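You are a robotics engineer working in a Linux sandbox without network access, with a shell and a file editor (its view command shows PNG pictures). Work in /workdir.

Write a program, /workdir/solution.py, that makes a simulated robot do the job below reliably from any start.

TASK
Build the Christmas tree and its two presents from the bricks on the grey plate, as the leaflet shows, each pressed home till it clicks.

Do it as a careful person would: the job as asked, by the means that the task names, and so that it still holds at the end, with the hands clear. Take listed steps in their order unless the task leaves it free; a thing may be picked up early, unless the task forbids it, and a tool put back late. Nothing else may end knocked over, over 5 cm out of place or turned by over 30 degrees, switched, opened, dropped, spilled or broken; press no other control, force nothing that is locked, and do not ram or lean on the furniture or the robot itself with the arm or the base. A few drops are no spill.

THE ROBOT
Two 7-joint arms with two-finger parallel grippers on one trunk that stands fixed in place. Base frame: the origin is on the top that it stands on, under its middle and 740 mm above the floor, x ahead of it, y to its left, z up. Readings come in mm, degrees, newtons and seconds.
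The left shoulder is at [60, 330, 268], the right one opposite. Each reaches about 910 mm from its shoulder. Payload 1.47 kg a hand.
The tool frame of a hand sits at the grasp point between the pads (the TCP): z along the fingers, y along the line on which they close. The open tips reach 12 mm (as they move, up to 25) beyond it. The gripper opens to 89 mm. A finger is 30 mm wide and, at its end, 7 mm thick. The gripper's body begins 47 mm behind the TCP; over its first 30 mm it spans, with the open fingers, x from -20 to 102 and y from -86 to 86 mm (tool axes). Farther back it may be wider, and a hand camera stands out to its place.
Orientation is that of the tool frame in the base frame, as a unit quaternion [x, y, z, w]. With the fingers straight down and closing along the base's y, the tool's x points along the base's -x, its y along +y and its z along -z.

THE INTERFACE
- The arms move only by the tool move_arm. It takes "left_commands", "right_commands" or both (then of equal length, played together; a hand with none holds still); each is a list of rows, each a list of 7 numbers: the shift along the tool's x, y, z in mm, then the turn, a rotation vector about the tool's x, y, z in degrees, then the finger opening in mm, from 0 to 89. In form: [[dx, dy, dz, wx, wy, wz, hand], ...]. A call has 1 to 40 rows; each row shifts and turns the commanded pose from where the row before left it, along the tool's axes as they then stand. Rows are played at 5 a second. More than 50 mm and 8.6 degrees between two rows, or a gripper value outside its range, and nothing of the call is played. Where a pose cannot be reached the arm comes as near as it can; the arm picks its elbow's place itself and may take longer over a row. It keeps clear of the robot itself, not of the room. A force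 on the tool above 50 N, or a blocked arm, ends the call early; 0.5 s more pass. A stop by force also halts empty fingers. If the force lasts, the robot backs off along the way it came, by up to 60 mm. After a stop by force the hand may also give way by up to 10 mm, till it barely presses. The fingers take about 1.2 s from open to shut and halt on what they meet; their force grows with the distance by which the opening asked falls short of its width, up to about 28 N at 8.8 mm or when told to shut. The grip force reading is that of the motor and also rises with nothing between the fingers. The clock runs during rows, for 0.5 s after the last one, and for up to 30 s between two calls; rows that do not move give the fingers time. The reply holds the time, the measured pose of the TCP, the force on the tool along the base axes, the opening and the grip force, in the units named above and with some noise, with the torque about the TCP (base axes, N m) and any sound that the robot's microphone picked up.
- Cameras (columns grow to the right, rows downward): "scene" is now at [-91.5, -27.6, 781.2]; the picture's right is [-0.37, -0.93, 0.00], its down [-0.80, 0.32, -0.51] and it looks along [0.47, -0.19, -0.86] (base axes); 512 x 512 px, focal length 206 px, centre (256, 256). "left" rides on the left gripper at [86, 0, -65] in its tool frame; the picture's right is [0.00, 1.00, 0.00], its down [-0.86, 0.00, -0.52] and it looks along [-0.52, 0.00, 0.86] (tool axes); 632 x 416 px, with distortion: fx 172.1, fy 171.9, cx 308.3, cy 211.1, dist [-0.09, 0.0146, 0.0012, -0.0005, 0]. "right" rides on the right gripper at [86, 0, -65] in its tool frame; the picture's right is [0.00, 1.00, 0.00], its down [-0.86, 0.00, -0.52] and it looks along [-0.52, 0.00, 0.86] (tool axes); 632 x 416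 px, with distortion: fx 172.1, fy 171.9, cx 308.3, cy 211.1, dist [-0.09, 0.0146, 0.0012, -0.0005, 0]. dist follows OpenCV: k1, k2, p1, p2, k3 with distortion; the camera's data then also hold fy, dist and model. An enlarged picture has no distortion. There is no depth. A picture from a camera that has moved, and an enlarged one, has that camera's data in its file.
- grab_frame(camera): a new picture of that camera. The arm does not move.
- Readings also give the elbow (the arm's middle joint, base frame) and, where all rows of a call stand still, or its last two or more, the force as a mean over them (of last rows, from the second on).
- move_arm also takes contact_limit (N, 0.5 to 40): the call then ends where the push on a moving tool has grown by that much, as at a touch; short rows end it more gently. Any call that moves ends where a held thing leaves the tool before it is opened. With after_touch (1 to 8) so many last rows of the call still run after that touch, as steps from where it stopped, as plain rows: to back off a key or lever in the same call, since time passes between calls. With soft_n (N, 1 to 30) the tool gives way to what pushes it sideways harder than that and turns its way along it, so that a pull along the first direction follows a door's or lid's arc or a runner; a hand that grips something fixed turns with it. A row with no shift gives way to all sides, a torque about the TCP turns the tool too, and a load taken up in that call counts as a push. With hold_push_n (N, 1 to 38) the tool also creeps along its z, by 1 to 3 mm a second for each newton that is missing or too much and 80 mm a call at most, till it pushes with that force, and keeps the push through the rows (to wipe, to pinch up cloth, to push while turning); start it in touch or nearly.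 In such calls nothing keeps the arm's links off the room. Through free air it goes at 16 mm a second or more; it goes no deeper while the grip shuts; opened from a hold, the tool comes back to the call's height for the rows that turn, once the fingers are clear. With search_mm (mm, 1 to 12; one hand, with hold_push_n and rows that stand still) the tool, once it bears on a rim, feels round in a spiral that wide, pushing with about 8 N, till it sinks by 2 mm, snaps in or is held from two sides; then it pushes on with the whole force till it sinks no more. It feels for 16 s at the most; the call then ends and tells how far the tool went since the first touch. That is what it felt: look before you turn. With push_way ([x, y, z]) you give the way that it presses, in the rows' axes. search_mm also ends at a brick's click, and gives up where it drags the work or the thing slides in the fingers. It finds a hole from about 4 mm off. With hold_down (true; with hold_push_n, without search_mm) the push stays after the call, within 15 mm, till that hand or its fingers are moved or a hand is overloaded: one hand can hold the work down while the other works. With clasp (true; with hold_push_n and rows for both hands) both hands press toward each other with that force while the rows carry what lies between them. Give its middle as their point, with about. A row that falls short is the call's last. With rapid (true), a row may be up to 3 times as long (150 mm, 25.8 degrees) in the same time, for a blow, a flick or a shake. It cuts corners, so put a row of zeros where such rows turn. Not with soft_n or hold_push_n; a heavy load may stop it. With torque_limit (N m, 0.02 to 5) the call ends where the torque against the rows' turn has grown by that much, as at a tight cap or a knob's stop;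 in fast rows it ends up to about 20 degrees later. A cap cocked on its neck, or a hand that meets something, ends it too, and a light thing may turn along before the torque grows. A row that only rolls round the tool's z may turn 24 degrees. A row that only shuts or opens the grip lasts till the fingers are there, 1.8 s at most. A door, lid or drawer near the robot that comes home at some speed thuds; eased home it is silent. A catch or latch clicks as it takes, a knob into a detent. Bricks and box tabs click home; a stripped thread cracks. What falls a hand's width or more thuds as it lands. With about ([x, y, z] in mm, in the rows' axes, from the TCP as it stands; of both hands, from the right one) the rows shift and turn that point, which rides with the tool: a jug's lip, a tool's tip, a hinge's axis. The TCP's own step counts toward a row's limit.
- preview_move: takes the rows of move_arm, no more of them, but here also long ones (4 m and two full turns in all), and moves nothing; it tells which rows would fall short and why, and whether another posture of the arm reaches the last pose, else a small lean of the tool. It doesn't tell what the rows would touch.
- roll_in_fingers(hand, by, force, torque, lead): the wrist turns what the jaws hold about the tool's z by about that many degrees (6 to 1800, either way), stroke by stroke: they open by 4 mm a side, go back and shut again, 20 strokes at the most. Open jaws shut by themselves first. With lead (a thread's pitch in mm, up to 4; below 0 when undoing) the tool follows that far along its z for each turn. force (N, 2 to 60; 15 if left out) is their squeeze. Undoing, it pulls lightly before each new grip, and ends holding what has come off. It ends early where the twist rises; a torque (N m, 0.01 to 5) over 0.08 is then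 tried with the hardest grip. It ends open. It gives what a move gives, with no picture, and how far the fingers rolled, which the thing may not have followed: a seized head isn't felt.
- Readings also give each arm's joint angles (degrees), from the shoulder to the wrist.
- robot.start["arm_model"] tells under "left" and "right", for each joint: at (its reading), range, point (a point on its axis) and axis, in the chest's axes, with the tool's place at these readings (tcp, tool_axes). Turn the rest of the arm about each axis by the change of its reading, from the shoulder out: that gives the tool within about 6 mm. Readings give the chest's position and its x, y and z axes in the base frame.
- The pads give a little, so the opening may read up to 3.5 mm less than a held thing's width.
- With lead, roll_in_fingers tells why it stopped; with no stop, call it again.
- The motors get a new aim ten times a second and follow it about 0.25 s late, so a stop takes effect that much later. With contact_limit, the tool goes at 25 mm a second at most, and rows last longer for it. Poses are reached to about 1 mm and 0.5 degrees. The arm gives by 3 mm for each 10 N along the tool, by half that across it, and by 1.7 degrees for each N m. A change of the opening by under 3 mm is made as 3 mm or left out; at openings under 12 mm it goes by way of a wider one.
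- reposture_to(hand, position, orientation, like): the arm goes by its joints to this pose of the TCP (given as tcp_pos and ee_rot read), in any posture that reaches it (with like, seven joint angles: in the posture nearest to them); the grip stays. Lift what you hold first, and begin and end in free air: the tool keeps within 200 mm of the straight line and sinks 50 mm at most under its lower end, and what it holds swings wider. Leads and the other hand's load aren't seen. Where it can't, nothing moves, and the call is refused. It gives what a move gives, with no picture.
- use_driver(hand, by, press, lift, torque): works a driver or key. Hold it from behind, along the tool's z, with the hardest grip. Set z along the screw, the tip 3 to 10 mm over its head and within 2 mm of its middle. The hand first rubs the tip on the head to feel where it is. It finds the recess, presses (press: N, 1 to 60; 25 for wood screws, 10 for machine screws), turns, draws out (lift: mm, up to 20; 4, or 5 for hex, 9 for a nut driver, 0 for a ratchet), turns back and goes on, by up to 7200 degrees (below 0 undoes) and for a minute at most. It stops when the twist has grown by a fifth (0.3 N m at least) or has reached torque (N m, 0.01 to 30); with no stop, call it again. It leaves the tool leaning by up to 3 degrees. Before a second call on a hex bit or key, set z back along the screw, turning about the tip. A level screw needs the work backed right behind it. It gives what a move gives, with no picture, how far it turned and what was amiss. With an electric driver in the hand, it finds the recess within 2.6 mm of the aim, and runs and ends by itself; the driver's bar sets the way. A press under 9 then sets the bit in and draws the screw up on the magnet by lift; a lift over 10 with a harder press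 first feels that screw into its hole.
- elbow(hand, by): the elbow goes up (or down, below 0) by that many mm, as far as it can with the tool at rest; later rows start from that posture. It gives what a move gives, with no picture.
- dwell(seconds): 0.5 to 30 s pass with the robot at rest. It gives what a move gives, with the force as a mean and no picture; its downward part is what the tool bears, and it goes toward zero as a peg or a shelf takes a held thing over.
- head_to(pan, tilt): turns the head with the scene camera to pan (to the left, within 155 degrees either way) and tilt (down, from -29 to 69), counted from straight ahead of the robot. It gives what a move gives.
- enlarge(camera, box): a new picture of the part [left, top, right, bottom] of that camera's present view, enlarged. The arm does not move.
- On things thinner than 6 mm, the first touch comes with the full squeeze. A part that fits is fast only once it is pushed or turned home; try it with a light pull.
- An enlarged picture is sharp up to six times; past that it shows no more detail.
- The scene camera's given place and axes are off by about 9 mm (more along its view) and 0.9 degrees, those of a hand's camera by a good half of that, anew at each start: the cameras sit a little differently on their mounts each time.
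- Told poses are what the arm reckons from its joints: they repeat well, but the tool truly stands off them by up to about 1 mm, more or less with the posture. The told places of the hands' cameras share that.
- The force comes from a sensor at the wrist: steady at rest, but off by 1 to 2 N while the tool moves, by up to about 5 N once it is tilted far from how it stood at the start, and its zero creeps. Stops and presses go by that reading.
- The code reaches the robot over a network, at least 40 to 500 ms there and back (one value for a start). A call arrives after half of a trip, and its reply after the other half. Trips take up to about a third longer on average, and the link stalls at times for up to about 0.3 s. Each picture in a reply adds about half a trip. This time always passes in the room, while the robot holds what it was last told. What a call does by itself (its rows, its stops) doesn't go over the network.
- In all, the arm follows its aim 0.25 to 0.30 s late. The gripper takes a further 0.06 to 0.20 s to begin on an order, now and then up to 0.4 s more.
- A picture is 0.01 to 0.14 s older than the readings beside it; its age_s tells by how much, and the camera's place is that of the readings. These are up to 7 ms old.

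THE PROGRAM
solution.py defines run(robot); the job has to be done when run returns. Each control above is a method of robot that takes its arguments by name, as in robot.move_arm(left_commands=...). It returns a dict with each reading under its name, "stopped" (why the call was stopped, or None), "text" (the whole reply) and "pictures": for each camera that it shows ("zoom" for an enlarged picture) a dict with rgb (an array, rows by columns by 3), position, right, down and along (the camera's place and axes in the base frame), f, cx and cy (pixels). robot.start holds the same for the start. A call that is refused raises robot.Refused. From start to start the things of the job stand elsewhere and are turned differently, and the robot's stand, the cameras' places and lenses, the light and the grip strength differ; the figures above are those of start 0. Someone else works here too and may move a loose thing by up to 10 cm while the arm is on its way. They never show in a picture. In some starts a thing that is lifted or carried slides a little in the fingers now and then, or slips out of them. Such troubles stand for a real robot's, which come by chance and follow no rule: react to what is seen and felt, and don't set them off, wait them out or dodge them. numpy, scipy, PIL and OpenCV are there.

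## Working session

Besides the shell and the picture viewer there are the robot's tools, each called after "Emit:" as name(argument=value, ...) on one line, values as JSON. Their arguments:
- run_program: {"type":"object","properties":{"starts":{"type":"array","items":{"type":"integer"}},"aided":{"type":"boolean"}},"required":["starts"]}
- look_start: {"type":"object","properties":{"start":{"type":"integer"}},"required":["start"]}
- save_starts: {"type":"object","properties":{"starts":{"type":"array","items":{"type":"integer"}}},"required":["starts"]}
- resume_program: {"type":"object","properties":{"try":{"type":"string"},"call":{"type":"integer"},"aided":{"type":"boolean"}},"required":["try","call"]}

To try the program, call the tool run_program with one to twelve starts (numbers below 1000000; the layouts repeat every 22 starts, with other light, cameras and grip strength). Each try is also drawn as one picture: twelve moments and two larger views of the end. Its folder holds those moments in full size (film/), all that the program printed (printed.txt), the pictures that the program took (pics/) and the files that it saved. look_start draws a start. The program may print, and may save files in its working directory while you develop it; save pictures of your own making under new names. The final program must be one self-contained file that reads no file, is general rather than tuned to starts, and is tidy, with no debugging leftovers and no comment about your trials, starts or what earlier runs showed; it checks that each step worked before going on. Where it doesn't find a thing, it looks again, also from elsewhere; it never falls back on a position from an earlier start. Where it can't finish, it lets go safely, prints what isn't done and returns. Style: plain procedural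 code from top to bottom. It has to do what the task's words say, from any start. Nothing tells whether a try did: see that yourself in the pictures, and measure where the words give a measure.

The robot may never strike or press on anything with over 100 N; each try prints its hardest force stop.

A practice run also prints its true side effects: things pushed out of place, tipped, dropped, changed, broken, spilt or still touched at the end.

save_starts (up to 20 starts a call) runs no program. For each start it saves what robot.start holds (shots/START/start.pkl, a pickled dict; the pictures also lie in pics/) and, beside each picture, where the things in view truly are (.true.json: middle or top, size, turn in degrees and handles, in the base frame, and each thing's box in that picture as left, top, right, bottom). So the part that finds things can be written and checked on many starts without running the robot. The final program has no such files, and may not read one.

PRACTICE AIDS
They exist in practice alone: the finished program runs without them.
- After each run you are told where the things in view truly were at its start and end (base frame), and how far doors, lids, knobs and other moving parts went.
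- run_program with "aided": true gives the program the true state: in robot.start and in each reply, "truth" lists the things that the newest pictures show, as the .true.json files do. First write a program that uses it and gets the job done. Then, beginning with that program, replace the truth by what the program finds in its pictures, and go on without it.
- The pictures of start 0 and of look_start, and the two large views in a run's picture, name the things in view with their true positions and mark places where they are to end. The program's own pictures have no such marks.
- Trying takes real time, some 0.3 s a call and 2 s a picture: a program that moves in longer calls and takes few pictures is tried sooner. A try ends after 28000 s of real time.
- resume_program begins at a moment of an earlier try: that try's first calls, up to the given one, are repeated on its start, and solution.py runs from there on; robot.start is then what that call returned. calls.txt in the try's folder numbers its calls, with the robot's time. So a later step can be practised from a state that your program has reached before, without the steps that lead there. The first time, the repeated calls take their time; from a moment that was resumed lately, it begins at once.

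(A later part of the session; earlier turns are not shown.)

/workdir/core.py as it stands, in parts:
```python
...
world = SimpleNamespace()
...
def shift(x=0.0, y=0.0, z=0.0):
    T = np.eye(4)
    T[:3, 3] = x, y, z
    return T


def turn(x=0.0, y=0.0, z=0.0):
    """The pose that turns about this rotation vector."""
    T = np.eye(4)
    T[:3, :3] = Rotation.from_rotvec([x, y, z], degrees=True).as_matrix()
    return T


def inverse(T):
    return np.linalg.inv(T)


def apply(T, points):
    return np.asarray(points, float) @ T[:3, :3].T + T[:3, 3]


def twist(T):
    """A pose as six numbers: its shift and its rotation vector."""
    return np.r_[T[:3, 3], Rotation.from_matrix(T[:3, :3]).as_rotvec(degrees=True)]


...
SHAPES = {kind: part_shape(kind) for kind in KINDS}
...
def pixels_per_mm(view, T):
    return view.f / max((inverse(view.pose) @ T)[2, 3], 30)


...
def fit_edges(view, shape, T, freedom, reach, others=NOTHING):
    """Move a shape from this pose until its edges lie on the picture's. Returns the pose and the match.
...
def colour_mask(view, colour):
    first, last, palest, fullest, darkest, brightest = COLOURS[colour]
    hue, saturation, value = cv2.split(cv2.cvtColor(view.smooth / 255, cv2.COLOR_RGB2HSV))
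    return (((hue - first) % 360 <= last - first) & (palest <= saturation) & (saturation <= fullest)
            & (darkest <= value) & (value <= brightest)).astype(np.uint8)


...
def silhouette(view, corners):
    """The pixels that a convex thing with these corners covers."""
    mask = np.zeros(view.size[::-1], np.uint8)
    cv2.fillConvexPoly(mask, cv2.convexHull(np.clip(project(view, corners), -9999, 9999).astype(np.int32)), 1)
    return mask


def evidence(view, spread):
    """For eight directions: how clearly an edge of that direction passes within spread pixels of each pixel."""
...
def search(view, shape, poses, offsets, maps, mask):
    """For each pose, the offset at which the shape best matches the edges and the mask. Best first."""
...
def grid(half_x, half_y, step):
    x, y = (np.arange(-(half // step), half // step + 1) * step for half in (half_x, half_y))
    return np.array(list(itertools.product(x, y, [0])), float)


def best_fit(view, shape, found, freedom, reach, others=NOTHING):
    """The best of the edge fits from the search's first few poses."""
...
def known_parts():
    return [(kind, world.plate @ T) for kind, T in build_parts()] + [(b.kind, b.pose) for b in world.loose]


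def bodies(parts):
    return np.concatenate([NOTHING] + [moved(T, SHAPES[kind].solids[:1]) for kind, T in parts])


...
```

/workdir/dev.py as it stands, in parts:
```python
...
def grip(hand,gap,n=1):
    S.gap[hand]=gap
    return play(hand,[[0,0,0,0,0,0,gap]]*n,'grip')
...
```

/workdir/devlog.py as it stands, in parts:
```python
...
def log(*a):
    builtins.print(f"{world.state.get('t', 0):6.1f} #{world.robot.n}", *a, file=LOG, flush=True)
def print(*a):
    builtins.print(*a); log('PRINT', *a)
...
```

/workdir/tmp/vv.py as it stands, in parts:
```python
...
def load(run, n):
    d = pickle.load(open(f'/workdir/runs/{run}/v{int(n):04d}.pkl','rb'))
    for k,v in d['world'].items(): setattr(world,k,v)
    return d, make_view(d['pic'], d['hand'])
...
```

```bash
cd /workdir && cat src/40_see.py src/42_search.py && cat tmp/vv.py && cat devlog.py
```

```text
# ---------------------------------------------------------------- pictures and edge fits

def told_pose(picture):
    T = shift(*picture["position"])
    T[:3, :3] = Rotation.from_matrix(np.c_[picture["right"], picture["down"], picture["along"]]).as_matrix()
    return T


def hand_solids(gap):
    """The fingers and the gripper's body as they hide things from the hand's camera."""
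    y, z = gap / 2, tip_reach(gap)
    pad = box(-15.3, 15.3, y - 0.9, y + 2, z - 42, z + 0.5)
    finger = np.r_[box(-17, 17, y + 0.5, y + 8, z - 42, z + 0.5), box(-9, 9, y + 0.5, y + 16, z - 42, z - 8)]
    link = np.r_[box(-13, 13, y, y + 26, z - 45, z - 35), box(-13, 13, 10, 85, -62, -60)]
    parts = [part * [1, side, 1] for part in (pad, finger, link) for side in (1, -1)]
    return np.concatenate([solid(part) for part in parts + [box(-38, 38, -56, 56, -150, -44)]])


def make_view(picture, camera):
    """A picture with its camera's corrected pose, its colour gradients and what the hand hides in it."""
    smooth = cv2.GaussianBlur(picture["rgb"].astype(np.float32), (0, 0), 0.9)
    gx, gy = (cv2.Sobel(smooth, cv2.CV_32F, dx, 1 - dx, scale=1 / 8) for dx in (1, 0))
    level = (cv2.GaussianBlur(smooth.max(2), (0, 0), 3) + 40) / 170
    tensor = np.dstack([(gx * gx).sum(2), (gx * gy).sum(2), (gy * gy).sum(2)]) / level[..., None] ** 2
    tool, told, hiding = None, told_pose(picture), NOTHING
    if camera in HANDS:
        tool = tool_pose(camera)
        told, hiding = tool @ world.mount[camera], moved(tool, hand_solids(world.state[camera + "_finger_gap"]))
    return SimpleNamespace(smooth=smooth, tensor=tensor, f=picture["f"], tool=tool, hiding=hiding,
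                           centre=np.array([picture["cx"], picture["cy"]]) - 0.5, size=np.array(smooth.shape[1::-1]),
                           told=told, pose=told @ world.correction[camera])


def look(hand, points):
    """An enlarged view from a hand's camera that takes in these points."""
    lens = world.lenses[hand]
    size = np.array(lens["rgb"].shape[1::-1])
    p = apply(inverse(tool_pose(hand) @ world.mount[hand] @ world.correction[hand]), points)
    p = np.c_[np.clip(p[:, :2] / np.maximum(p[:, 2:], 10), -2.5, 2.5), np.ones(len(p))]
    matrix = np.array([[lens["f"], 0, lens["cx"]], [0, lens["fy"], lens["cy"]], [0, 0, 1]])
    pixels = cv2.projectPoints(p, np.zeros(3), np.zeros(3), matrix, np.array(lens["dist"]))[0][:, 0]
    low, high = np.clip([pixels.min(0), pixels.max(0)], 0, size)
    half = size * np.clip(((high - low) / size).max(), 1 / 6, 1) / 2
    centre = np.clip((low + high) / 2, half, size - half)
    reply = listen(world.robot.enlarge(camera=hand, box=[round(v) for v in (*(centre - half), *(centre + half))]))
    return make_view(reply["pictures"]["zoom"], hand)


def around(place, radius, height=25):
    """Points that mark out the room around a place."""
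    return np.r_[circle(radius, -height / 2, 8), circle(radius, height / 2, 8)] + place


def project(view, points):
    p = apply(inverse(view.pose), points)
    return view.f * p[..., :2] / np.maximum(p[..., 2:], 1) + view.centre


def on_level(view, pixels, z):
    """The points at this height that these pixels show."""
    rays = np.insert((np.asarray(pixels) - view.centre) / view.f, 2, 1, axis=-1) @ view.pose[:3, :3].T
    return view.pose[:3, 3] + rays * (z - view.pose[2, 3]) / np.minimum(rays[..., 2:], -1e-3)


def pixels_per_mm(view, T):
    return view.f / max((inverse(view.pose) @ T)[2, 3], 30)


def in_picture(view, pixels, margin=3):
    return ((pixels > margin) & (pixels < view.size - 1 - margin)).all(-1)


def hidden(points, eye, solids):
    """Which points the solids hide from the eye."""
    planes = solids.reshape(-1, 4).astype(np.float32)
    here = (points.astype(np.float32) @ planes[:, :3].T + planes[:, 3] + 0.2).reshape(len(points), len(solids), 10)
    there = (planes[:, :3] @ eye + planes[:, 3] + 0.2).astype(np.float32).reshape(-1, 10)
    crossing = here / (here - there + 1e-6)
    enter = np.where(here > 0, np.where(there < 0, crossing, 2), 0).max(2)
    leave = np.where((here <= 0) & (there > 0), crossing, 1).min(2)
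    return (enter < leave).any(1)


def seen_edges(view, shape, T, others=NOTHING, most=1200):
    """The shape's edge points and directions that the camera can see with the shape at this pose."""
    pick = np.linspace(0, len(shape.points) - 1, min(most, len(shape.points))).astype(int)
    pick = pick[in_picture(view, project(view, apply(T, shape.points[pick])))]
    solids = np.r_[shape.solids, view.hiding @ T, others @ T]
    pick = pick[~hidden(shape.points[pick], apply(inverse(T), view.pose[:3, 3]), solids)]
    return shape.points[pick], shape.ways[pick]


def edge_normals(view, T, points, ways):
    pixels = project(view, apply(T, points))
    along = project(view, apply(T, points + 0.1 * ways)) - pixels
    return pixels, along[:, ::-1] * [1, -1] / (np.linalg.norm(along, axis=1)[:, None] + 1e-9)


def edge_strength(tensor, nx, ny):
    """How strongly the colour changes across a line with this normal, less the change along it."""
    across = tensor[..., 0] * nx ** 2 + 2 * tensor[..., 1] * nx * ny + tensor[..., 2] * ny ** 2
    return np.sqrt(np.maximum(across - 3 * (tensor[..., 0] + tensor[..., 2] - across), 0))


def nearest_edges(view, pixels, normals, reach):
    """For each pixel: how far along its normal the likeliest edge lies, and how clear that is (0 to 1)."""
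    steps = np.arange(-int(reach) - 2, int(reach) + 3)
    samples = (pixels[:, None] + normals[:, None] * steps[:, None]).astype(np.float32)
    tensor = cv2.remap(view.tensor, samples[..., 0], samples[..., 1], cv2.INTER_LINEAR)
    strength = edge_strength(tensor, normals[:, :1], normals[:, 1:])
    before, here, after = strength[:, :-2], strength[:, 1:-1], strength[:, 2:]
    offset = steps[1:-1] + 0.5 * (after - before) / np.maximum(2 * here - before - after, 1e-3)
    clear = here ** 2 / (here ** 2 + 3.0 ** 2) * ((here >= before) & (here > after))
    best = np.argmax(clear * here ** 0.3 * np.exp(-np.minimum((offset / reach) ** 2, 30)), axis=1)
    rows = np.arange(len(best))
    return np.clip(offset[rows, best], -reach - 2, reach + 2), clear[rows, best]


def fit_edges(view, shape, T, freedom, reach, others=NOTHING):
    """Move a shape from this pose until its edges lie on the picture's. Returns the pose and the match.

    freedom tells how far it may be off along and about its own axes; reach, how far to look for edges.
    """
    start, scale = T, pixels_per_mm(view, T)
    stiffness = np.diag(1 / np.square(freedom))
    for round_, radius in enumerate(np.geomspace(max(reach * scale, 2), 1.5, 10)):
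        if round_ % 4 == 0:
            points, ways = seen_edges(view, shape, T, others)
            if len(points) < 20:
                return T, 0.0
        pixels, normals = edge_normals(view, T, points, ways)
        offset, clear = nearest_edges(view, pixels, normals, radius)
        in_camera = inverse(view.pose) @ T
        p = apply(in_camera, points)
        pull = np.c_[normals, -(normals * p[:, :2]).sum(1) / p[:, 2]] * view.f / p[:, 2:] @ in_camera[:3, :3]
        J = np.c_[pull, np.radians(np.cross(points, pull))]
        drift, step = twist(inverse(start) @ T), np.zeros(6)
        for _ in range(3):
            weight = clear / (1 + ((offset - J @ step) / (0.5 * radius)) ** 2) / radius ** 2
            step = np.linalg.solve(J.T * weight @ J + stiffness, J.T @ (weight * offset) - stiffness @ drift)
        T = T @ untwist(step)
    return T, edge_match(view, T, points, ways)


def edge_match(view, T, points, ways):
    """The share of these edge points that lie on an edge of the picture."""
    tolerance = max(1.2, 0.3 * pixels_per_mm(view, T))
    offset, clear = nearest_edges(view, *edge_normals(view, T, points, ways), tolerance)
    return float(np.mean(clear * np.exp(-0.5 * (offset / tolerance) ** 2)))


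# ---------------------------------------------------------------- searching a picture

def colour_mask(view, colour):
    first, last, palest, fullest, darkest, brightest = COLOURS[colour]
    hue, saturation, value = cv2.split(cv2.cvtColor(view.smooth / 255, cv2.COLOR_RGB2HSV))
    return (((hue - first) % 360 <= last - first) & (palest <= saturation) & (saturation <= fullest)
            & (darkest <= value) & (value <= brightest)).astype(np.uint8)


def disc(radius):
    return cv2.getStructuringElement(cv2.MORPH_ELLIPSE, (2 * max(1, round(radius)) + 1,) * 2)


def silhouette(view, corners):
    """The pixels that a convex thing with these corners covers."""
    mask = np.zeros(view.size[::-1], np.uint8)
    cv2.fillConvexPoly(mask, cv2.convexHull(np.clip(project(view, corners), -9999, 9999).astype(np.int32)), 1)
    return mask


def evidence(view, spread):
    """For eight directions: how clearly an edge of that direction passes within spread pixels of each pixel."""
    maps = []
    for angle in np.arange(8) * np.pi / 8:
        strength = edge_strength(view.tensor, float(np.cos(angle)), float(np.sin(angle))) ** 2
        maps.append(cv2.GaussianBlur(cv2.dilate(strength / (strength + 5.0 ** 2), disc(spread)), (0, 0), spread / 2))
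    return np.stack(maps)


def search(view, shape, poses, offsets, maps, mask):
    """For each pose, the offset at which the shape best matches the edges and the mask. Best first."""
    def lookup(points):
        pixels = project(view, apply(T, points) + offsets[:, None])
        x, y = np.clip(pixels + 0.5, 0, view.size - 1).astype(int).transpose(2, 0, 1)
        return y, x

    found = []
    for T in poses:
        points, ways = seen_edges(view, shape, T, most=150)
        if len(points) < 20:
            continue
        normals = edge_normals(view, T, points, ways)[1]
        sector = np.round(np.arctan2(normals[:, 1], normals[:, 0]) * 8 / np.pi).astype(int) % 8
        inner = 0.8 * points[::3] + 0.2 * points.mean(0)
        scores = maps[(sector, *lookup(points))].mean(1) + 0.5 * mask[lookup(inner)].mean(1)
        found.append((scores.max(), shift(*offsets[scores.argmax()]) @ T))
    return sorted(found, key=lambda item: -item[0])


def grid(half_x, half_y, step):
    x, y = (np.arange(-(half // step), half // step + 1) * step for half in (half_x, half_y))
    return np.array(list(itertools.product(x, y, [0])), float)


def best_fit(view, shape, found, freedom, reach, others=NOTHING):
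    """The best of the edge fits from the search's first few poses."""
    if not found:
        return None, 0.0
    fits = [fit_edges(view, shape, T, freedom, reach, others) for _, T in found[:5]]
    fits.append(fit_edges(view, shape, max(fits, key=lambda fit: fit[1])[0], freedom, reach, others))
    return max(fits, key=lambda fit: fit[1])


import sys, pickle, numpy as np, cv2
sys.path.insert(0,'/workdir')
import core
from core import *
def load(run, n):
    d = pickle.load(open(f'/workdir/runs/{run}/v{int(n):04d}.pkl','rb'))
    for k,v in d['world'].items(): setattr(world,k,v)
    return d, make_view(d['pic'], d['hand'])
def draw(img, view, shape, T, col, others=NOTHING, s=1):
    p,_ = seen_edges(view, shape, T, others, most=3000)
    for x,y in (project(view, apply(T,p))+0.5)*s-0.5: cv2.circle(img,(int(round(x)),int(round(y))),0,col,-1)
def mont(ims, cols, name='/workdir/tmp/a.png'):
    h=max(i.shape[0] for i in ims); w=max(i.shape[1] for i in ims)
    rows=(len(ims)+cols-1)//cols
    M=np.zeros((h*rows,w*cols,3),np.uint8)
    for k,i in enumerate(ims): M[k//cols*h:k//cols*h+i.shape[0],k%cols*w:k%cols*w+i.shape[1]]=i
    cv2.imwrite(name,M)
if __name__=='__main__':
    ims=[]; over = '-o' in sys.argv
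    args=[a for a in sys.argv[1:] if a!='-o']
    run=None
    for a in args:
        if '_' in a: run=a; continue
        d,view=load(run,a)
        img=d['pic']['rgb'][...,::-1].copy()
        if over:
            h=world.held.get(d['hand'])
            o=NOTHING
            if h:
                draw(img,view,SHAPES[h.kind],view.tool@h.grip,(255,255,0)); o=moved(view.tool@h.grip,SHAPES[h.kind].solids)
            draw(img,view,build_shape(),world.plate,(255,0,255),o)
            for b in world.loose: draw(img,view,SHAPES[b.kind],b.pose,(255,255,255),o)
        cv2.putText(img,f'{run} {a}',(5,15),0,0.5,(0,255,255),1)
        ims.append(img)
    mont(ims, 2 if len(ims)<=6 else 3)


# ---- development only: tracing
import pickle, time, traceback, os, builtins
np.set_printoptions(precision=2, suppress=True, linewidth=200)
LOG = open('log.txt', 'w') if not globals().get('NOLOG') else None
def log(*a):
    builtins.print(f"{world.state.get('t', 0):6.1f} #{world.robot.n}", *a, file=LOG, flush=True)
def print(*a):
    builtins.print(*a); log('PRINT', *a)
class Proxy:
    def __init__(s, r): s.r = r; s.n = 0; s.start = r.start; s.Refused = r.Refused
    def __getattr__(s, k):
        f = getattr(s.r, k)
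        def g(**a):
            s.n += 1
            o = f(**a)
            if k == 'enlarge':
                if o.get('heard'): log('ENLARGE heard:', o['heard'], '{')
                pickle.dump(dict(pic=o['pictures']['zoom'], hand=a['camera'], truth=o.get('truth'), world=snapshot()), open(f'v{s.n:04d}.pkl', 'wb'))
            elif (o.get('stopped') and 'as much as was asked' not in o['stopped']) or o.get('heard'):
                log('   ', k, {x: y for x, y in a.items() if 'commands' not in x and x in ('hold_push_n', 'search_mm', 'contact_limit')}, 'stopped:', o.get('stopped'), 'heard:', o.get('heard'), {x: y for x, y in o.items() if 'went' in x or 'search' in x or 'felt' in x}, [o[h + '_ft_force'] for h in HANDS if h + '_commands' in a])
            return o
        return g
def snapshot():
    w = {k: v for k, v in vars(world).items() if k not in ('robot', 'lenses', 'state')}
    w['state'] = {k: v for k, v in world.state.items() if k not in ('pictures', 'arm_model')}
    return w
def P(T): return np.r_[T[:3, 3], heading(T), tilt(T)].round(1)
def trace(name, show):
    f = globals()[name]
    def g(*a, **k):
        t = time.process_time()
        try: r = f(*a, **k)
        except Trouble as e:
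            log(name, 'TROUBLE', e); raise
        s = show(r, *a, **k)
        if s is not None: log(name, s, f'({time.process_time() - t:.1f}s)')
        return r
    globals()[name] = g
LAST = []
def _fit(r, view, shape, *a, **k):
    LAST.append(round(r[1], 2))
trace('fit_edges', _fit)
trace('find_board_and_leaflet', lambda r: f'{P(world.board)} {P(world.leaflet)}')
trace('find_again', lambda r, v, n, T, c: f'{n} {P(r)} {max(LAST[-6:])}')
trace('search_build', lambda r, *a, **k: f'{P(r[0]) if r[1] else None} {r[1]:.2f}')
trace('calibrate', lambda r, h: f'{h} {twist(world.correction[h])} {P(world.plate)}')
trace('identify', lambda r, v, b, l, s: f'{b.colour} {b.place.round()} {b.area:.0f} {l.start} {s} -> ' + (f'{r.kind} {P(r.pose)} {r.match:.2f}' if r.match else 'none'))
trace('survey', lambda r: f'{len(world.loose)} missing {dict(missing_bricks())}')
trace('plan_pick', lambda r, b, a: ('None' if b else None) if r is None else f'lim {r.limit} {r.hand} {r.brick.colour} {r.brick.kind} {P(r.brick.pose)} grip {twist(r.grasp.grip @ FINGERS_DOWN)} gap {r.grasp.gap} cost {r.grasp.cost:.1f} q {r.joints.round()}')
trace('look_at_held', lambda r, h, *a: f'{twist(world.held[h].grip @ FINGERS_DOWN)} {LAST[-1]} gap {world.state[h + "_finger_gap"]}' if not a else None)
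trace('sight', lambda r, h, t: f'off {twist(r)} m {LAST[-2:]} grip {twist(world.held[h].grip @ FINGERS_DOWN)} plate {P(world.plate)}')
trace('height_over_seat', lambda r, v, s: f'{r} {LAST[-2:]}')
trace('press_held', lambda r, *a: f'{r}')
trace('press_from_above', lambda r, *a: f'{r}')
trace('locate_build', lambda r, h, s: f'{P(world.plate)} {LAST[-1]}')
trace('plan_put_down', lambda r, h: f'{P(r[0])} {P(r[1].pose)}')
trace('put_down', lambda r, h: f'{P(world.loose[-1].pose)}')
trace('touch_down', lambda r, h, d: f'{bool(r)} {twist(inverse(world.plate @ seat(STEPS[len(world.built)])) @ tool_pose(h) @ world.held[h].grip) if world.held[h] else None}')
trace('press', lambda r, h, f: f'{f} click {r} grip force {world.state[h + "_gripper_force"]}')
trace('hover', lambda r, *a: None if r else 'NOT AS EXPECTED')
trace('build_step', lambda r, s: f'DONE {s[:2]}')
_run = run
def run(robot):
    _run(Proxy(robot))
```

```bash
cd /workdir && cat src/50_bricks.py && cat src/60_plan.py
```

```text
# ---------------------------------------------------------------- finding the bricks

def middle(T):
    """The middle of a brick at this pose."""
    return apply(T, [0, 0, HEIGHT / 2])


def inside_board(points):
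    """How far points lie inside the board's ends and its sides."""
    return BOARD[:2] - np.abs(apply(inverse(world.board), points)[..., :2])


def known_parts():
    return [(kind, world.plate @ T) for kind, T in build_parts()] + [(b.kind, b.pose) for b in world.loose]


def bodies(parts):
    return np.concatenate([NOTHING] + [moved(T, SHAPES[kind].solids[:1]) for kind, T in parts])


def loose_bodies():
    return bodies((brick.kind, brick.pose) for brick in world.loose)


def blobs(view, colour):
    """Patches of this colour near the board that no known brick explains, as masks and places. Largest first."""
    scale = pixels_per_mm(view, shift(*on_level(view, view.size / 2, 20)))
    explained = silhouette(view, apply(world.leaflet, CARD))
    for kind, T in known_parts():
        if kind != "plate":
            explained |= silhouette(view, apply(T, SHAPES[kind].corners))
    mask = colour_mask(view, colour) > cv2.dilate(explained, disc(2 * scale))
    mask = cv2.morphologyEx(mask.astype(np.uint8), cv2.MORPH_OPEN, disc(0.7 * scale))
    mask = cv2.morphologyEx(mask, cv2.MORPH_CLOSE, disc(3 * scale))
    found = []
    for contour in cv2.findContours(mask, cv2.RETR_EXTERNAL, cv2.CHAIN_APPROX_SIMPLE)[0]:
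        corners = on_level(view, cv2.convexHull(contour)[:, 0], 20)
        place = (corners.min(0) + corners.max(0)) / 2
        area = cv2.contourArea(corners[:, :2].astype(np.float32))
        if 250 < area < 30000 and inside_board(place).min() > -250:
            found.append(SimpleNamespace(mask=silhouette(view, corners), place=place, area=area, colour=colour,
                                         whole=in_picture(view, contour[:, 0]).all()))
    return sorted(found, key=lambda blob: -blob.area)


def supports(view, place, askew):
    """What a brick that is seen at this place may lie on: a height, and how it leans there."""
    inside = inside_board(place)
    levels = [BOARD[2]] * int(inside.min() > -15) + [0] * int(inside.min() < 0)
    for kind, T in known_parts():
        top = apply(T, SHAPES[kind].corners)[:, 2].max()
        over = apply(inverse(T), on_level(view, project(view, place), top + 12))
        if (np.abs(over[:2]) < SHAPES[kind].half + 6).all():
            levels.append(top)
    if askew:
        return [(levels[0], turn(*axis)) for axis in circle(22, 0, 6)]
    options = [(level, np.eye(4)) for level in levels]
    for axis in np.flatnonzero((inside < 18) & (inside.min() > -60)):
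        outward = world.board[:3, axis] * np.sign(apply(inverse(world.board), place)[axis])
        options += [(0, turn(*np.cross(angle * UP, outward))) for angle in (12, 22, 33)]
    return options


def set_down(kind, T, level):
    """The pose T, moved up or down until the part's lowest corner is at this level."""
    return shift(z=level - apply(T, SHAPES[kind].corners)[:, 2].min()) @ T


def identify(view, blob, lies, askew):
    """The brick that best explains a blob, with its match. lies is the slice of LIES to try."""
    scale = pixels_per_mm(view, shift(*blob.place))
    maps, mask = evidence(view, 1.6 * scale), blob.mask | colour_mask(view, "glare")
    near = cv2.distanceTransform(1 - blob.mask, cv2.DIST_L2, 3) < (14 if blob.area < 1500 else 1) * scale
    beds = []
    for level, lean in supports(view, blob.place, askew):
        place, offsets = on_level(view, project(view, blob.place), level + 12), grid(70, 70, 2.4)
        x, y = np.clip(project(view, place + offsets), 0, view.size - 1).astype(int).T
        beds.append((shift(*place) @ lean, level, offsets[near[y, x]]))
    kinds = {kind for colour, kind, *_ in STEPS[len(world.built):]
             if colour == blob.colour and SHAPES[kind].half.prod() < max(0.7 * blob.area, 300)}
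    best = SimpleNamespace(match=0, worth=0)
    for kind, (lie, symmetry) in [(kind, lie) for kind in sorted(kinds) for lie in LIES[kind][lies]]:
        shape, found = SHAPES[kind], []
        for bed, level, offsets in beds:
            poses = [set_down(kind, bed @ turn(z=angle) @ lie @ shift(z=-HEIGHT / 2), level)
                     for angle in np.arange(0, symmetry, 5 if shape.half[0] > 20 else 7.5)]
            found += search(view, shape, poses, offsets, maps, mask)
        found.sort(key=lambda item: -item[0])
        T, match = best_fit(view, shape, found, (4, 4, 3, 4, 4, 6), 2.5, bodies(known_parts()))
        if match:
            covered = silhouette(view, apply(T, shape.corners))
            worth = (match + 0.3 * covered[blob.mask > 0].mean() + 0.3 * mask[covered > 0].mean()
                     + 0.08 * ((blob.colour, kind) in missing_bricks()))
            if worth > best.worth:
                best = SimpleNamespace(colour=blob.colour, kind=kind, pose=T, match=match, worth=worth)
    return best


def belongs(brick, step):
    return (brick.colour, brick.kind) == step[:2]


def missing_bricks():
    """The colours and kinds that are still needed but whose places are not known."""
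    return Counter(step[:2] for step in STEPS[len(world.built):]) - Counter((b.colour, b.kind) for b in world.loose)


def forget(brick):
    world.loose = [loose for loose in world.loose if loose is not brick]


def in_full_view(view, brick):
    corners = apply(brick.pose, SHAPES[brick.kind].corners)
    others = bodies(part for part in known_parts() if part[1] is not brick.pose)
    return (in_picture(view, project(view, corners), 8).all()
            and hidden(corners, view.pose[:3, 3], np.r_[view.hiding, others]).mean() < 0.25)


def update_bricks(view):
    """Follow the loose bricks that this view should show in full, or forget them, and note any new ones."""
    for brick in [brick for brick in world.loose if in_full_view(view, brick)]:
        forget(brick)
        others = bodies(known_parts())
        fits = [fit_edges(view, SHAPES[brick.kind], brick.pose, (4, 4, 2, 4, 4, 4), reach, others) for reach in (3, 7)]
        brick.pose, match = max(fits, key=lambda fit: fit[1])
        if match > 0.76:
            world.loose.append(brick)
    for colour in BRICK_COLOURS:
        tried = []
        while any(colour == missing for missing, _ in missing_bricks()) or not tried:
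            blob = next((blob for blob in blobs(view, colour) if blob.whole
                         and all(np.linalg.norm(blob.place - place) > 5 for place in tried)), None)
            if blob is None:
                break
            tried.append(blob.place)
            brick = identify(view, blob, slice(1), False)
            for lies, askew, enough in ((slice(1, None), False, 0.8), (slice(None), True, 0.76)):
                if brick.match < enough:
                    brick = max(brick, identify(view, blob, lies, askew), key=lambda b: b.worth)
            if brick.match > 0.55:
                world.loose.append(brick)


# ---------------------------------------------------------------- planning how to hold a brick

PAD = np.array(list(itertools.product(np.arange(-15, 16, 3), [0], np.arange(-25.5, 0, 3))), float)


def closing_frames(brick):
    """Frames in a brick's middle whose y is a line on which the fingers can close, and whose z points up."""
    x, y, z = brick.pose[:3, :3].T
    upright = tilt(brick.pose) < 45
    axes = [y] if brick.kind == "slope" else [y, x]
    if abs(z[2]) < 0.7:
        axes = [np.cross(z, UP)] if brick.kind == "round" else axes + [z]
    for axis in axes:
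        for side in (1, -1) * int(abs(axis[2]) < 0.7):
            across = side * axis / np.linalg.norm(axis)
            along = np.cross(across, z if upright else UP)
            frame = shift(*middle(brick.pose))
            frame[:3, :3] = np.c_[along, across, np.cross(along, across)]
            frame[:3, ::2] /= np.linalg.norm(along)
            yield frame


def grasps(brick, plain):
    """Ways to grasp a brick, best first. Plain ones stand square and nearly straight on it."""
    shape, options = SHAPES[brick.kind], []
    pitches = (0, 12, -12) if plain else (0, 15, -15, 30, -30, 45, -45, 55)
    skews, rises = ((0,), (8, 11)) if plain else ((0, 12, -12, 22, -22), (4, 8, 11))
    for frame in closing_frames(brick):
        corners = apply(inverse(frame) @ brick.pose, shape.corners)
        low, high = corners.min(0), corners.max(0)
        width = round(high[1] - low[1], 1)
        if width > (40 if plain else 70):
            continue
        slides = [0, 3, -3, 6, -6, 10, -10] + [20, -20] * int(high[0] > 25 and not plain)
        for pitch, skew, slide, rise in itertools.product(pitches, skews, slides, rises):
            lean = np.radians(pitch)
            height = max(low[2] + rise - 3 * bool(pitch and plain) + 16 * abs(np.sin(lean)), high[2] - 24)
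            tips = (frame @ shift(slide + 8 * np.sin(2 * lean), (low[1] + high[1]) / 2, height) @ turn(z=skew)
                    @ FINGERS_DOWN @ turn(y=pitch))
            overlap = 9 * np.sum(depth_outside(apply(inverse(brick.pose) @ tips, PAD), shape.solids[:1]) < 0)
            span = width + 2 * max(high[0] + abs(slide), 16) * np.sin(np.radians(abs(skew)))
            tool = tips @ shift(z=-tip_reach(width))
            grip = inverse(tool) @ frame @ turn(z=skew) @ inverse(frame) @ brick.pose  # the pads turn it square
            cost = (abs(pitch) / 4 + abs(skew) + abs(slide) / 3 + abs(rise - 8) + (width > 40) * 4
                    + max(0, 200 - overlap) / 20)
            options += [SimpleNamespace(tool=tool, grip=grip, width=width, gap=round(span + spare), cost=cost + extra)
                        for spare, extra in ((16, 0), (8, 3)) if overlap > 90 and span + spare <= 89]
    return sorted(options, key=lambda option: option.cost)


def free_grasps(hand, brick, options):
    """Those of the options that this hand can look at, approach and take, with the postures to look from."""
    free = []
    for gap in {option.gap for option in options}:
        some = [option for option in options if option.gap == gap and not any(
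            hand == who and deviation(tool, option.tool) < 7 for who, tool in world.shunned)]
        if some:
            spheres = np.r_[hand_spheres(gap), hand_spheres(some[0].width)]
            stages = [[option.tool @ shift(z=-back) for option in some] for back in (LOOK_BACK, 15, 0)]
            joints, fine = reachable(hand, stages, spheres, 1.5, brick)
            fine &= hand_room(stages[0], spheres, obstacles()) > 8
            effort = np.abs(joints - joint_angles(hand)).max(1) / 100 + np.maximum(0, np.abs(joints[:, 6]) - 140) / 10
            free += [(some[i].cost + effort[i], some[i], joints[i]) for i in np.flatnonzero(fine)]
    return [(option, q) for _, option, q in sorted(free, key=lambda item: item[0])]


def hover_height(step):
    """How far over its seat a brick is clear of all that is built."""
    top = max(T[2, 3] for _, T in build_parts()) + HEIGHT + STUD
    return max(top + 12 - seat(step)[2, 3], 20) if world.built else 20


def plan_place(hand, step, grip, margin, lenient):
    """The pose on the plate for a brick held with this grip, or None if the hand can't press it in there."""
    closing = np.abs(grip[1, :2])
    if tilt(grip @ FINGERS_DOWN) > 20 or (closing.max() if KINDS[step[1]][2] == 90 else closing[1]) < 0.95:
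        return None
    seats = np.array([seat(step) @ turn(z=angle) for angle in range(0, 360, KINDS[step[1]][2])])
    tools = world.plate @ seats @ inverse(grip)
    spheres = opening_spheres(32)
    joints, fine = reachable(hand, descent(tools, hover_height(step)), spheres, margin)
    top = apply(seat(step), rectangle(10, 10, HEIGHT + STUD))
    blind = np.array([hidden(top, eye[:3, 3], bodies(build_parts())).any()
                      for eye in seats @ inverse(grip) @ world.mount[hand]])
    fine &= lenient | ~blind
    if not fine.any():
        return None
    room = np.minimum(hand_room(tools, spheres[spheres[:, 3] > 0], obstacles()), 12)
    cost = np.maximum(np.abs(joints[:, 6]), 130) + abs(joints[:, 6] - joint_angles(hand)[6]) / 10 - 5 * room
    return seats[np.argmin(np.where(fine, cost + 200 * blind, np.inf))]


def disorder(kind, T):
    """How many quarter turns in the hand a brick that lies like this is from standing upright."""
    up = T[2, :3]
    if up[2] > 0.7:
        return 0
    if up[2] < -0.7:
        return 3
    return 2 if abs(up[1]) > 0.7 and kind in ("2x6", "slope") else 1


def rests(kind):
    """The lies in which a brick can be put down, with the leans about a lower edge from which it settles into them."""
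    a, b = SHAPES[kind].half
    edges = np.array([(a, 0, 0), (-a, 0, 0), (0, b, 0), (0, -b, 0)])
    leans = [shift(*edge) @ turn(*np.cross(UP, np.sign(edge)) * angle) @ shift(*-edge)
             for angle in (18, 36) for edge in edges if angle * abs(edge.sum()) < 900]
    sides = [turn(y=-90), turn(x=90), turn(x=-90)] + [turn(y=90)] * (kind != "slope")
    sides.sort(key=lambda lie: disorder(kind, lie))
    return [(np.eye(4), lean) for lean in [np.eye(4)] + leans] + [(lie, np.eye(4)) for lie in sides]


RESTS = {kind: rests(kind) for kind in KINDS}


def resting_poses(kind, grip, spheres, limit):
    """The ways to set a held brick down at height zero with less disorder than the limit, best first.

    Each is the pose in which it is let go and the pose into which it settles: an upright brick may be let go
    leaning on an edge. A limit above 3 takes it as it hangs, as low as the fingers allow.
    """
    ways = [(FINGERS_DOWN @ turn(*twist(grip)[3:]), np.eye(4))] if limit > 3 else RESTS[kind]
    poses = []
    for lie, lean in ways:
        _, closing, pointing = grip[:3, :3] @ (lie @ lean)[2, :3]  # how steeply the tool's axes then rise
        if disorder(kind, lie) < limit and pointing < -0.47 and abs(closing) < 0.25:
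            settled = set_down(kind, lie @ shift(z=-HEIGHT / 2), 0)
            lowest = (apply(settled @ lean @ inverse(grip), spheres[:, :3])[:, 2] - spheres[:, 3]).min()
            if lowest > 1 or limit > 3:
                poses.append((shift(z=max(0, 1 - lowest)) @ settled @ lean, settled))
    return poses


def free_places(hand, kind, grip, width, limit):
    """Such pairs of poses at free places on the board that this hand can reach, best first."""
    spots = apply(world.board, grid(BOARD[0] - 50, BOARD[1] - 45, 22) + BOARD[2] * UP)
    blocks = np.concatenate([moved(T, SHAPES[part].block) for part, T in known_parts()])
    room = depth_outside(spots + 4 * UP, blocks) - np.linalg.norm(SHAPES[kind].half)
    cost = (np.linalg.norm(spots - tool_pose(hand)[:3, 3], axis=1) / 4 - 4 * np.minimum(room, 35)
            + np.linalg.norm(spots - world.plate[:3, 3], axis=1) + 1000 * (room < 8))
    spots = spots[np.argsort(cost)[:max(1, np.sum(room >= 8))]]
    places = np.array([shift(*spot) for spot in np.r_[spots[:10], spots[10:110:4]]])
    places = (places[:, None] @ [turn(z=angle) for angle in range(0, 360, 30)]).reshape(-1, 4, 4)
    spheres = opening_spheres(width)
    for released, settled in resting_poses(kind, grip, spheres, limit):
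        tools = places @ released @ inverse(grip)
        joints, fine = reachable(hand, descent(tools, 45), spheres, 0.9)
        cost = (np.arange(len(places)) // 12 + np.abs(joints - joint_angles(hand)).max(1) / 20
                + np.abs(joints[:, 6]) / 40)
        for place in places[fine][np.argsort(cost[fine])]:
            yield place @ released, place @ settled


def nearer_hands():
    return sorted(HANDS, key=lambda hand: np.linalg.norm(SHOULDERS[hand] - world.plate[:3, 3]))


def plan_grasp(hand, brick, limit, lenient):
    """A plan to take a brick and put it down with less disorder than the limit or, with limit 0, to build it in."""
    step, tried = STEPS[len(world.built)], set()
    if limit == 0 and not belongs(brick, step):
        return None
    options = [option for option in grasps(brick, limit == 0)
               if limit == 0 or resting_poses(brick.kind, option.grip, opening_spheres(option.width), limit)]
    for grasp, joints in free_grasps(hand, brick, options):
        grip = tuple(np.round(twist(grasp.grip) / 3))
        if grip in tried:
            continue
        tried.add(grip)
        if limit == 0:
            goal = plan_place(hand, step, grasp.grip, 2.5, lenient)
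        else:
            goal = next(free_places(hand, brick.kind, grasp.grip, grasp.width, limit), None)
        if goal is not None:
            return SimpleNamespace(hand=hand, brick=brick, grasp=grasp, joints=joints, limit=max(limit, 1))
    return None


def plan_pick(bricks, lenient):
    """A plan that builds one of these bricks in or turns it more upright, or else only takes it to a better place.

    Unless lenient, it rather regrasps than use the farther hand or lose sight of the seat.
    """
    ways = sorted(itertools.product(nearer_hands(), (0, 1, 4)), key=lambda way: way[1] if lenient else way[1] > 1)
    plans = (plan_grasp(hand, brick, disorder(brick.kind, brick.pose) + slack, lenient)
             for hand, slack in ways for brick in bricks)
    return next(filter(None, plans), None)


def plan_put_down(hand):
    """Where to let go of the held brick, and the brick as it then lies: if possible, well to be taken again."""
    held = world.held[hand]
    for limit in (held.limit, 3, 4):
        places = itertools.islice(free_places(hand, held.kind, held.grip, held.width, limit), 200)
        options = [(released, SimpleNamespace(colour=held.colour, kind=held.kind, pose=settled))
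                   for released, settled in places if all(deviation(settled, T) > 12 for T in world.used_places)]
        for taker, (released, brick) in itertools.product(nearer_hands(), options[:6] + options[6::17]):
            if (not belongs(held, STEPS[len(world.built)])
                    or plan_grasp(taker, brick, disorder(brick.kind, brick.pose), True)):
                return released, brick
        if options:
            return options[0]
    raise Trouble("there is no place to put the brick down")
```

```bash
cd /workdir && cat > tmp/h4.py <<'E'
import sys,glob,re,os; sys.path.insert(0,'/workdir/tmp')
from vv import *
np.set_printoptions(precision=1, suppress=True, linewidth=220)
for run in sorted(os.listdir('runs')):
    if run[:3] not in sys.argv[1:]: continue
    if not os.path.exists(f'runs/{run}/log.txt'): continue
    for line in open(f'runs/{run}/log.txt'):
        m=re.match(r'\s*[\d.]+ #(\d+) (look_at_held|sight) ',line)
        if not m: continue
        n=int(m.group(1))
        if not os.path.exists(f'runs/{run}/v{n:04d}.pkl'): continue
        d,view=load(run,n)
        hand=d['hand']; held=world.held[hand]
        if held is None: continue
        shape=SHAPES[held.kind]
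        axes = np.abs(held.grip[:3, :3])
        freedom, others = np.r_[(3, 1, 3) @ axes, (0.15, 0.7, 0.7) @ axes], bodies(known_parts()[1:])
        T0=view.tool@held.grip
        T, match = fit_edges(view, shape, T0, freedom, 2, others)
        if match>=0.68: continue
        cm=colour_mask(view, held.colour) | colour_mask(view, "glare")
        def cov(T):
            s=silhouette(view,apply(T,shape.corners))>0
            return round(float(cm[s].mean()),2), int(cm[s].sum()/1000)
        T6, m6 = fit_edges(view, shape, T0, freedom, 6, others)
        pivot = view.tool @ shift(z=18)
        poses = [pivot @ turn(y=angle) @ shift(z=-18) @ held.grip for angle in range(-60, 61, 6)]
        offsets = grid(20, 16, 2)[:, [0, 2, 1]] @ view.tool[:3, :3].T
        maps = evidence(view, 1.4 * pixels_per_mm(view, T))
        found = search(view, shape, poses, offsets, maps, cm)
        S,ms=best_fit(view, shape, found, (3, 3, 3, 4, 4, 4), 2.5, others)
        print(run,n,m.group(2),held.colour,held.kind,'m2',round(match,2),'| m6',round(m6,2),twist(inverse(T0)@T6),cov(T6),'| S',round(ms,2),twist(inverse(T0)@S),cov(S),flush=True)
E
ls runs | cut -c1-3 | uniq -c | tail -12; (OMP_NUM_THREADS=1 python3 tmp/h4.py 031 032 033 034 > tmp/h4a.txt 2>&1 & OMP_NUM_THREADS=1 python3 tmp/h4.py 035 036 > tmp/h4b.txt 2>&1; wait); cat tmp/h4a.txt tmp/h4b.txt | cut -c1-220
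```

```text
      6 023
      8 024
     10 025
      4 028
      1 029
      3 030
      4 031
      1 032
     11 033
      3 034
     12 035
     12 036
031_start2 515 sight green slope m2 0.3 | m6 0.83 [ 0.4  0.1 -3.7  0.  -0.3 -0.1] (0.92, 25) | S 0.85 [ 0.7  0.2 -3.6  0.5 -1.  -0.6] (0.91, 25)
031_start7 448 sight green slope m2 0.66 | m6 0.66 [-0.2 -0.   0.1  0.   0.1 -0. ] (0.85, 18) | S 0.94 [ 9.6  0.3 -6.7 -0.1 45.4 -0.1] (0.51, 6)
033_start100 133 sight green slope m2 0.65 | m6 0.65 [-0.6  0.1 -0.6 -0.  -0.5 -0.1] (0.92, 26) | S 0.68 [-0.3 -0.  -0.5 -0.4 -1.4  0.1] (0.92, 26)
033_start100 135 sight green slope m2 0.64 | m6 0.64 [ 0.3  0.   0.2 -0.  -0.3  0. ] (0.92, 27) | S 0.66 [ 0.4 -0.1  0.2 -0.3 -1.3  0.4] (0.93, 26)
033_start100 157 sight green slope m2 0.66 | m6 0.66 [-0.3 -0.  -0.4 -0.  -0.2  0. ] (0.94, 26) | S 0.66 [-0.3 -0.1 -0.4 -0.3 -0.6  0.3] (0.94, 26)
033_start100 159 sight green slope m2 0.67 | m6 0.66 [ 0.2  0.   0.2 -0.   0.1 -0.1] (0.94, 27) | S 0.66 [ 0.2  0.   0.2 -0.1  0.2  0. ] (0.94, 27)
033_start100 161 sight green slope m2 0.68 | m6 0.68 [ 0.2 -0.   0.1 -0.  -0.1  0. ] (0.92, 22) | S 0.67 [ 0.3 -0.2  0.3 -0.4  0.1  0.4] (0.92, 22)
033_start100 233 sight green slope m2 0.65 | m6 0.64 [ 0.1 -0.  -3.5 -0.  -0.1 -0.2] (0.93, 25) | S 0.66 [ 2.  -0.5 -2.1 -0.7 -1.7 -0. ] (0.91, 25)
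033_start100 347 sight blue 2x2 m2 0.14 | m6 0.85 [ 0.5  0.1 -4.3 -0.  -1.4 -0.4] (0.79, 34) | S 0.86 [ 0.5 -0.  -4.4 -0.3 -1.6 -0.3] (0.8, 34)
033_start103 220 sight green slope m2 0.3 | m6 0.86 [ 0.3  0.1 -3.1 -0.   0.6 -0.5] (0.8, 25) | S 0.87 [ 0.2  0.1 -3.2 -0.   1.  -0.6] (0.8, 25)
033_start105 66 sight red 2x4 m2 0.26 | m6 0.87 [ 0.3 -0.   4.3  0.  -0.2 -0. ] (0.75, 26) | S 0.87 [ 0.2  0.   4.3  0.1 -0.2  0. ] (0.75, 26)
033_start105 89 sight green 2x6 m2 0.36 | m6 0.92 [ 0.2 -0.   4.9  0.   0.2 -0.1] (0.78, 28) | S 0.92 [ 0.1  0.   5.   0.2  0.3 -0.1] (0.78, 28)
033_start105 183 sight green 2x4 m2 0.25 | m6 0.87 [ 0.3  0.   4.  -0.   0.   0.2] (0.73, 26) | S 0.88 [ 0.4 -0.   3.9 -0.1  0.   0.2] (0.73, 26)
033_start105 344 sight blue 2x2 m2 0.31 | m6 0.28 [ 0.1  2.  -0.3  0.   0.  -0.1] (0.83, 30) | S 0.86 [-0.1  0.1  5.3  0.1  0.7  0. ] (0.86, 34)
033_start108 241 look_at_held green slope m2 0.16 | m6 0.16 [ 2.1 -0.2 -0.1  0.   0.1  0.2] (0.13, 11) | S 0.46 [ 14.3  -1.   -5.2   0.5 -56.    0. ] (0.25, 11)
034_start1 73 sight green 2x6 m2 0.43 | m6 0.84 [-0.4 -0.  -3.5  0.  -0.2 -0. ] (0.76, 22) | S 0.84 [-0.4 -0.  -3.6  0.  -0.2 -0. ] (0.76, 22)
034_start1 344 look_at_held yellow round m2 0.61 | m6 0.66 [ 0.2 -1.  -0.4  0.4  0.3  0. ] (0.83, 42) | S 0.69 [ 0.7 -1.9 -0.9 -1.7 -0.3  1.1] (0.83, 42)
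034_start1 346 look_at_held yellow round m2 0.56 | m6 0.57 [-0.1 -3.  -0.3  0.   0.6 -0. ] (0.79, 43) | S 0.57 [-0.4 -2.8 -0.3 -0.1  1.5  1.2] (0.79, 43)
034_start8 39 look_at_held red 2x4 m2 0.27 | m6 0.74 [3.  1.8 0.4 0.  0.3 3.1] (0.93, 41) | S 0.79 [2.7 2.  0.4 0.8 1.2 3.5] (0.93, 41)
035_start105 64 sight red 2x4 m2 0.31 | m6 0.88 [ 0.3 -0.   4.6  0.  -0.2  0. ] (0.76, 26) | S 0.88 [-9.4 -0.1 -7.2 -0.3 54.3 -0.2] (0.85, 13)
035_start105 97 sight green 2x6 m2 0.3 | m6 0.91 [-0.2  0.   5.  -0.1  0.6 -0.1] (0.78, 28) | S 0.92 [-0.2 -0.1  5.  -0.3  0.6 -0.1] (0.78, 28)
035_start105 191 sight green 2x4 m2 0.3 | m6 0.85 [-0.5  0.   4.9 -0.   1.  -0. ] (0.76, 28) | S 0.85 [-0.7 -0.   4.8 -0.2  1.1  0. ] (0.76, 28)
035_start115 178 sight green 2x4 m2 0.43 | m6 0.88 [ 0.2 -0.  -4.3 -0.  -0.   0.1] (0.79, 23) | S 0.88 [ 0.2 -0.  -4.3 -0.1 -0.   0.1] (0.79, 23)
035_start119 149 sight green slope m2 0.68 | m6 0.68 [-0.1 -0.  -0.   0.   0.2  0. ] (0.89, 26) | S 0.68 [-0.2 -0.1 -0.1 -0.2  0.6  0.2] (0.89, 25)
036_start129 211 sight green slope m2 0.26 | m6 0.84 [ 0.3 -0.1 -4.1 -0.   0.   0. ] (0.85, 25) | S 0.84 [ 0.3 -0.2 -4.1 -0.4  0.1  0.4] (0.85, 25)
036_start131 65 look_at_held red 2x4 m2 0.25 | m6 0.47 [ 0.6 -1.9 -2.4  1.8 -0.2  0. ] (0.9, 80) | S 0.81 [ 0.1 -0.4 -4.1 -1.1  0.1  0.2] (0.96, 80)
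036_start132 335 sight red 2x2 m2 0.59 | m6 0.77 [-0.3 -0.  -4.6  0.  -1.6  0.4] (0.95, 22) | S 0.83 [ -3.1   0.2  -3.8   0.7 -46.5  -0.2] (0.88, 13)
036_start132 356 sight red 2x2 m2 0.66 | m6 0.66 [ 0.5 -0.1  0.5 -0.  -0.3 -0.1] (0.72, 16) | S 0.68 [ 0.9 -0.2  0.6 -0.4 -1.   0.3] (0.72, 16)
036_start132 358 sight red 2x2 m2 0.66 | m6 0.66 [ 0.1 -0.   0.  -0.  -0.2 -0. ] (0.7, 16) | S 0.67 [ 0.2 -0.1  0.1 -0.2 -0.4  0.3] (0.7, 16)
036_start132 364 sight red 2x2 m2 0.67 | m6 0.67 [-0.6 -0.1 -0.5 -0.   0.2 -0.3] (0.59, 13) | S 0.55 [ -8.5  -1.3  -4.4  -0.  -40.   -0.6] (0.69, 9)
```

```bash
cd /workdir && python3 tmp/vv.py -o 031_start7 448 036_start132 335 337 364 033_start108 241 035_start105 64; grep -n -A6 -B3 '#335 sight' runs/036_start132/log.txt | cut -c1-220;  grep -n -A6 -B3 '#448 sight' runs/031_start7/log.txt | cut -c1-220
```

```text
222- 416.6 #331 look_at_held [-3.68 -0.27 32.93 -0.09  0.17  0.87] 0.86 gap 31.7 (0.1s)
223- 420.6 #334 search_build [ 482.2 -206.8   10.5   -0.8    0. ] 0.89 (0.7s)
224- 420.6 #334 locate_build [ 482.2 -206.8   10.5   -0.8    0. ] 0.89 (0.8s)
225: 420.6 #335 sight off [ -2.53   0.18 146.25   0.6  -46.59   0.26] m [0.83, 0.87] grip [-6.79 -0.5  36.74  0.26 46.64  0.94] plate [ 482.1 -207.1   10.1   -0.8    0. ] (0.3s)
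226- 420.6 #335 hover NOT AS EXPECTED (1.2s)
227- 420.6 #335 plan_put_down [ 611.7 -204.    14.9  -90.    18. ] [ 611.7 -204.8   10.   -90.     0. ] (0.4s)
228- 424.3 #337 look_at_held [-2.01  0.11 32.03 -0.2  46.75  1.15] 0.73 gap 31.7 (0.1s)
229- 430.4 #341 put_down [ 611.7 -204.8   10.   -90.     0. ] (0.6s)
230- 430.4 #341 plan_pick lim 1 right red 2x2 [ 611.7 -204.8   10.   -90.     0. ] grip [-3.    0.   32.65  0.    0.    0.  ] gap 47 cost 1.0 q [ 12.  26.  -0. 104.   0.  50. 102.] (0.1s)
231- 433.4 #344 plan_pick lim 1 right red 2x2 [ 612.  -199.3   10.2  -89.5    0.9] grip [ 3.   -0.   32.65  0.    0.    0.  ] gap 47 cost 1.0 q [ 13.  27.   0. 103.   1.  51. 102.] (0.1s)
365- 899.5 #444 touch_down True [-0.27 -0.35  3.1   0.08  0.01 -0.28] (0.0s)
366- 901.7 #446     move_arm {'hold_push_n': 14.399999999999999} stopped: None heard: click {} [[-0.4, 0.8, 14.6]]
367- 904.7 #447 press 24 click True grip force 27.9 (0.0s)
368: 904.7 #448 sight off [ 9.57 -0.07 -6.42 -0.38 45.46 -0.54] m [0.94, 0.81] grip [  -9.53    0.25   39.24  -69.55    0.02 -165.96] plate [ 481.9 -205.7   10.  -179.9    0.3] (0.3s)
369- 904.7 #448 press_held True (0.4s)
370- 907.3 #451 search_build [ 481.7 -205.6   10.2 -179.9    0.3] 0.82 (0.7s)
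371- 907.3 #451 locate_build [ 481.7 -205.6   10.2 -179.9    0.3] 0.82 (0.8s)
372- 907.3 #451 height_over_seat -0.19264317614571422 [0.9, 0.85] (0.0s)
373- 907.3 #451 build_step DONE ('green', 'slope') (20.7s)
374- 907.3 #451 plan_pick lim 4 right green slope [ 639.4 -301.8   25.5  171.3  139.1] grip [  6.29  -0.    16.91 168.65  -0.    62.91] gap 47 cost 0.0 q [  3.  28.   0. 101.   0.  51.  11.] (2.2s)
```

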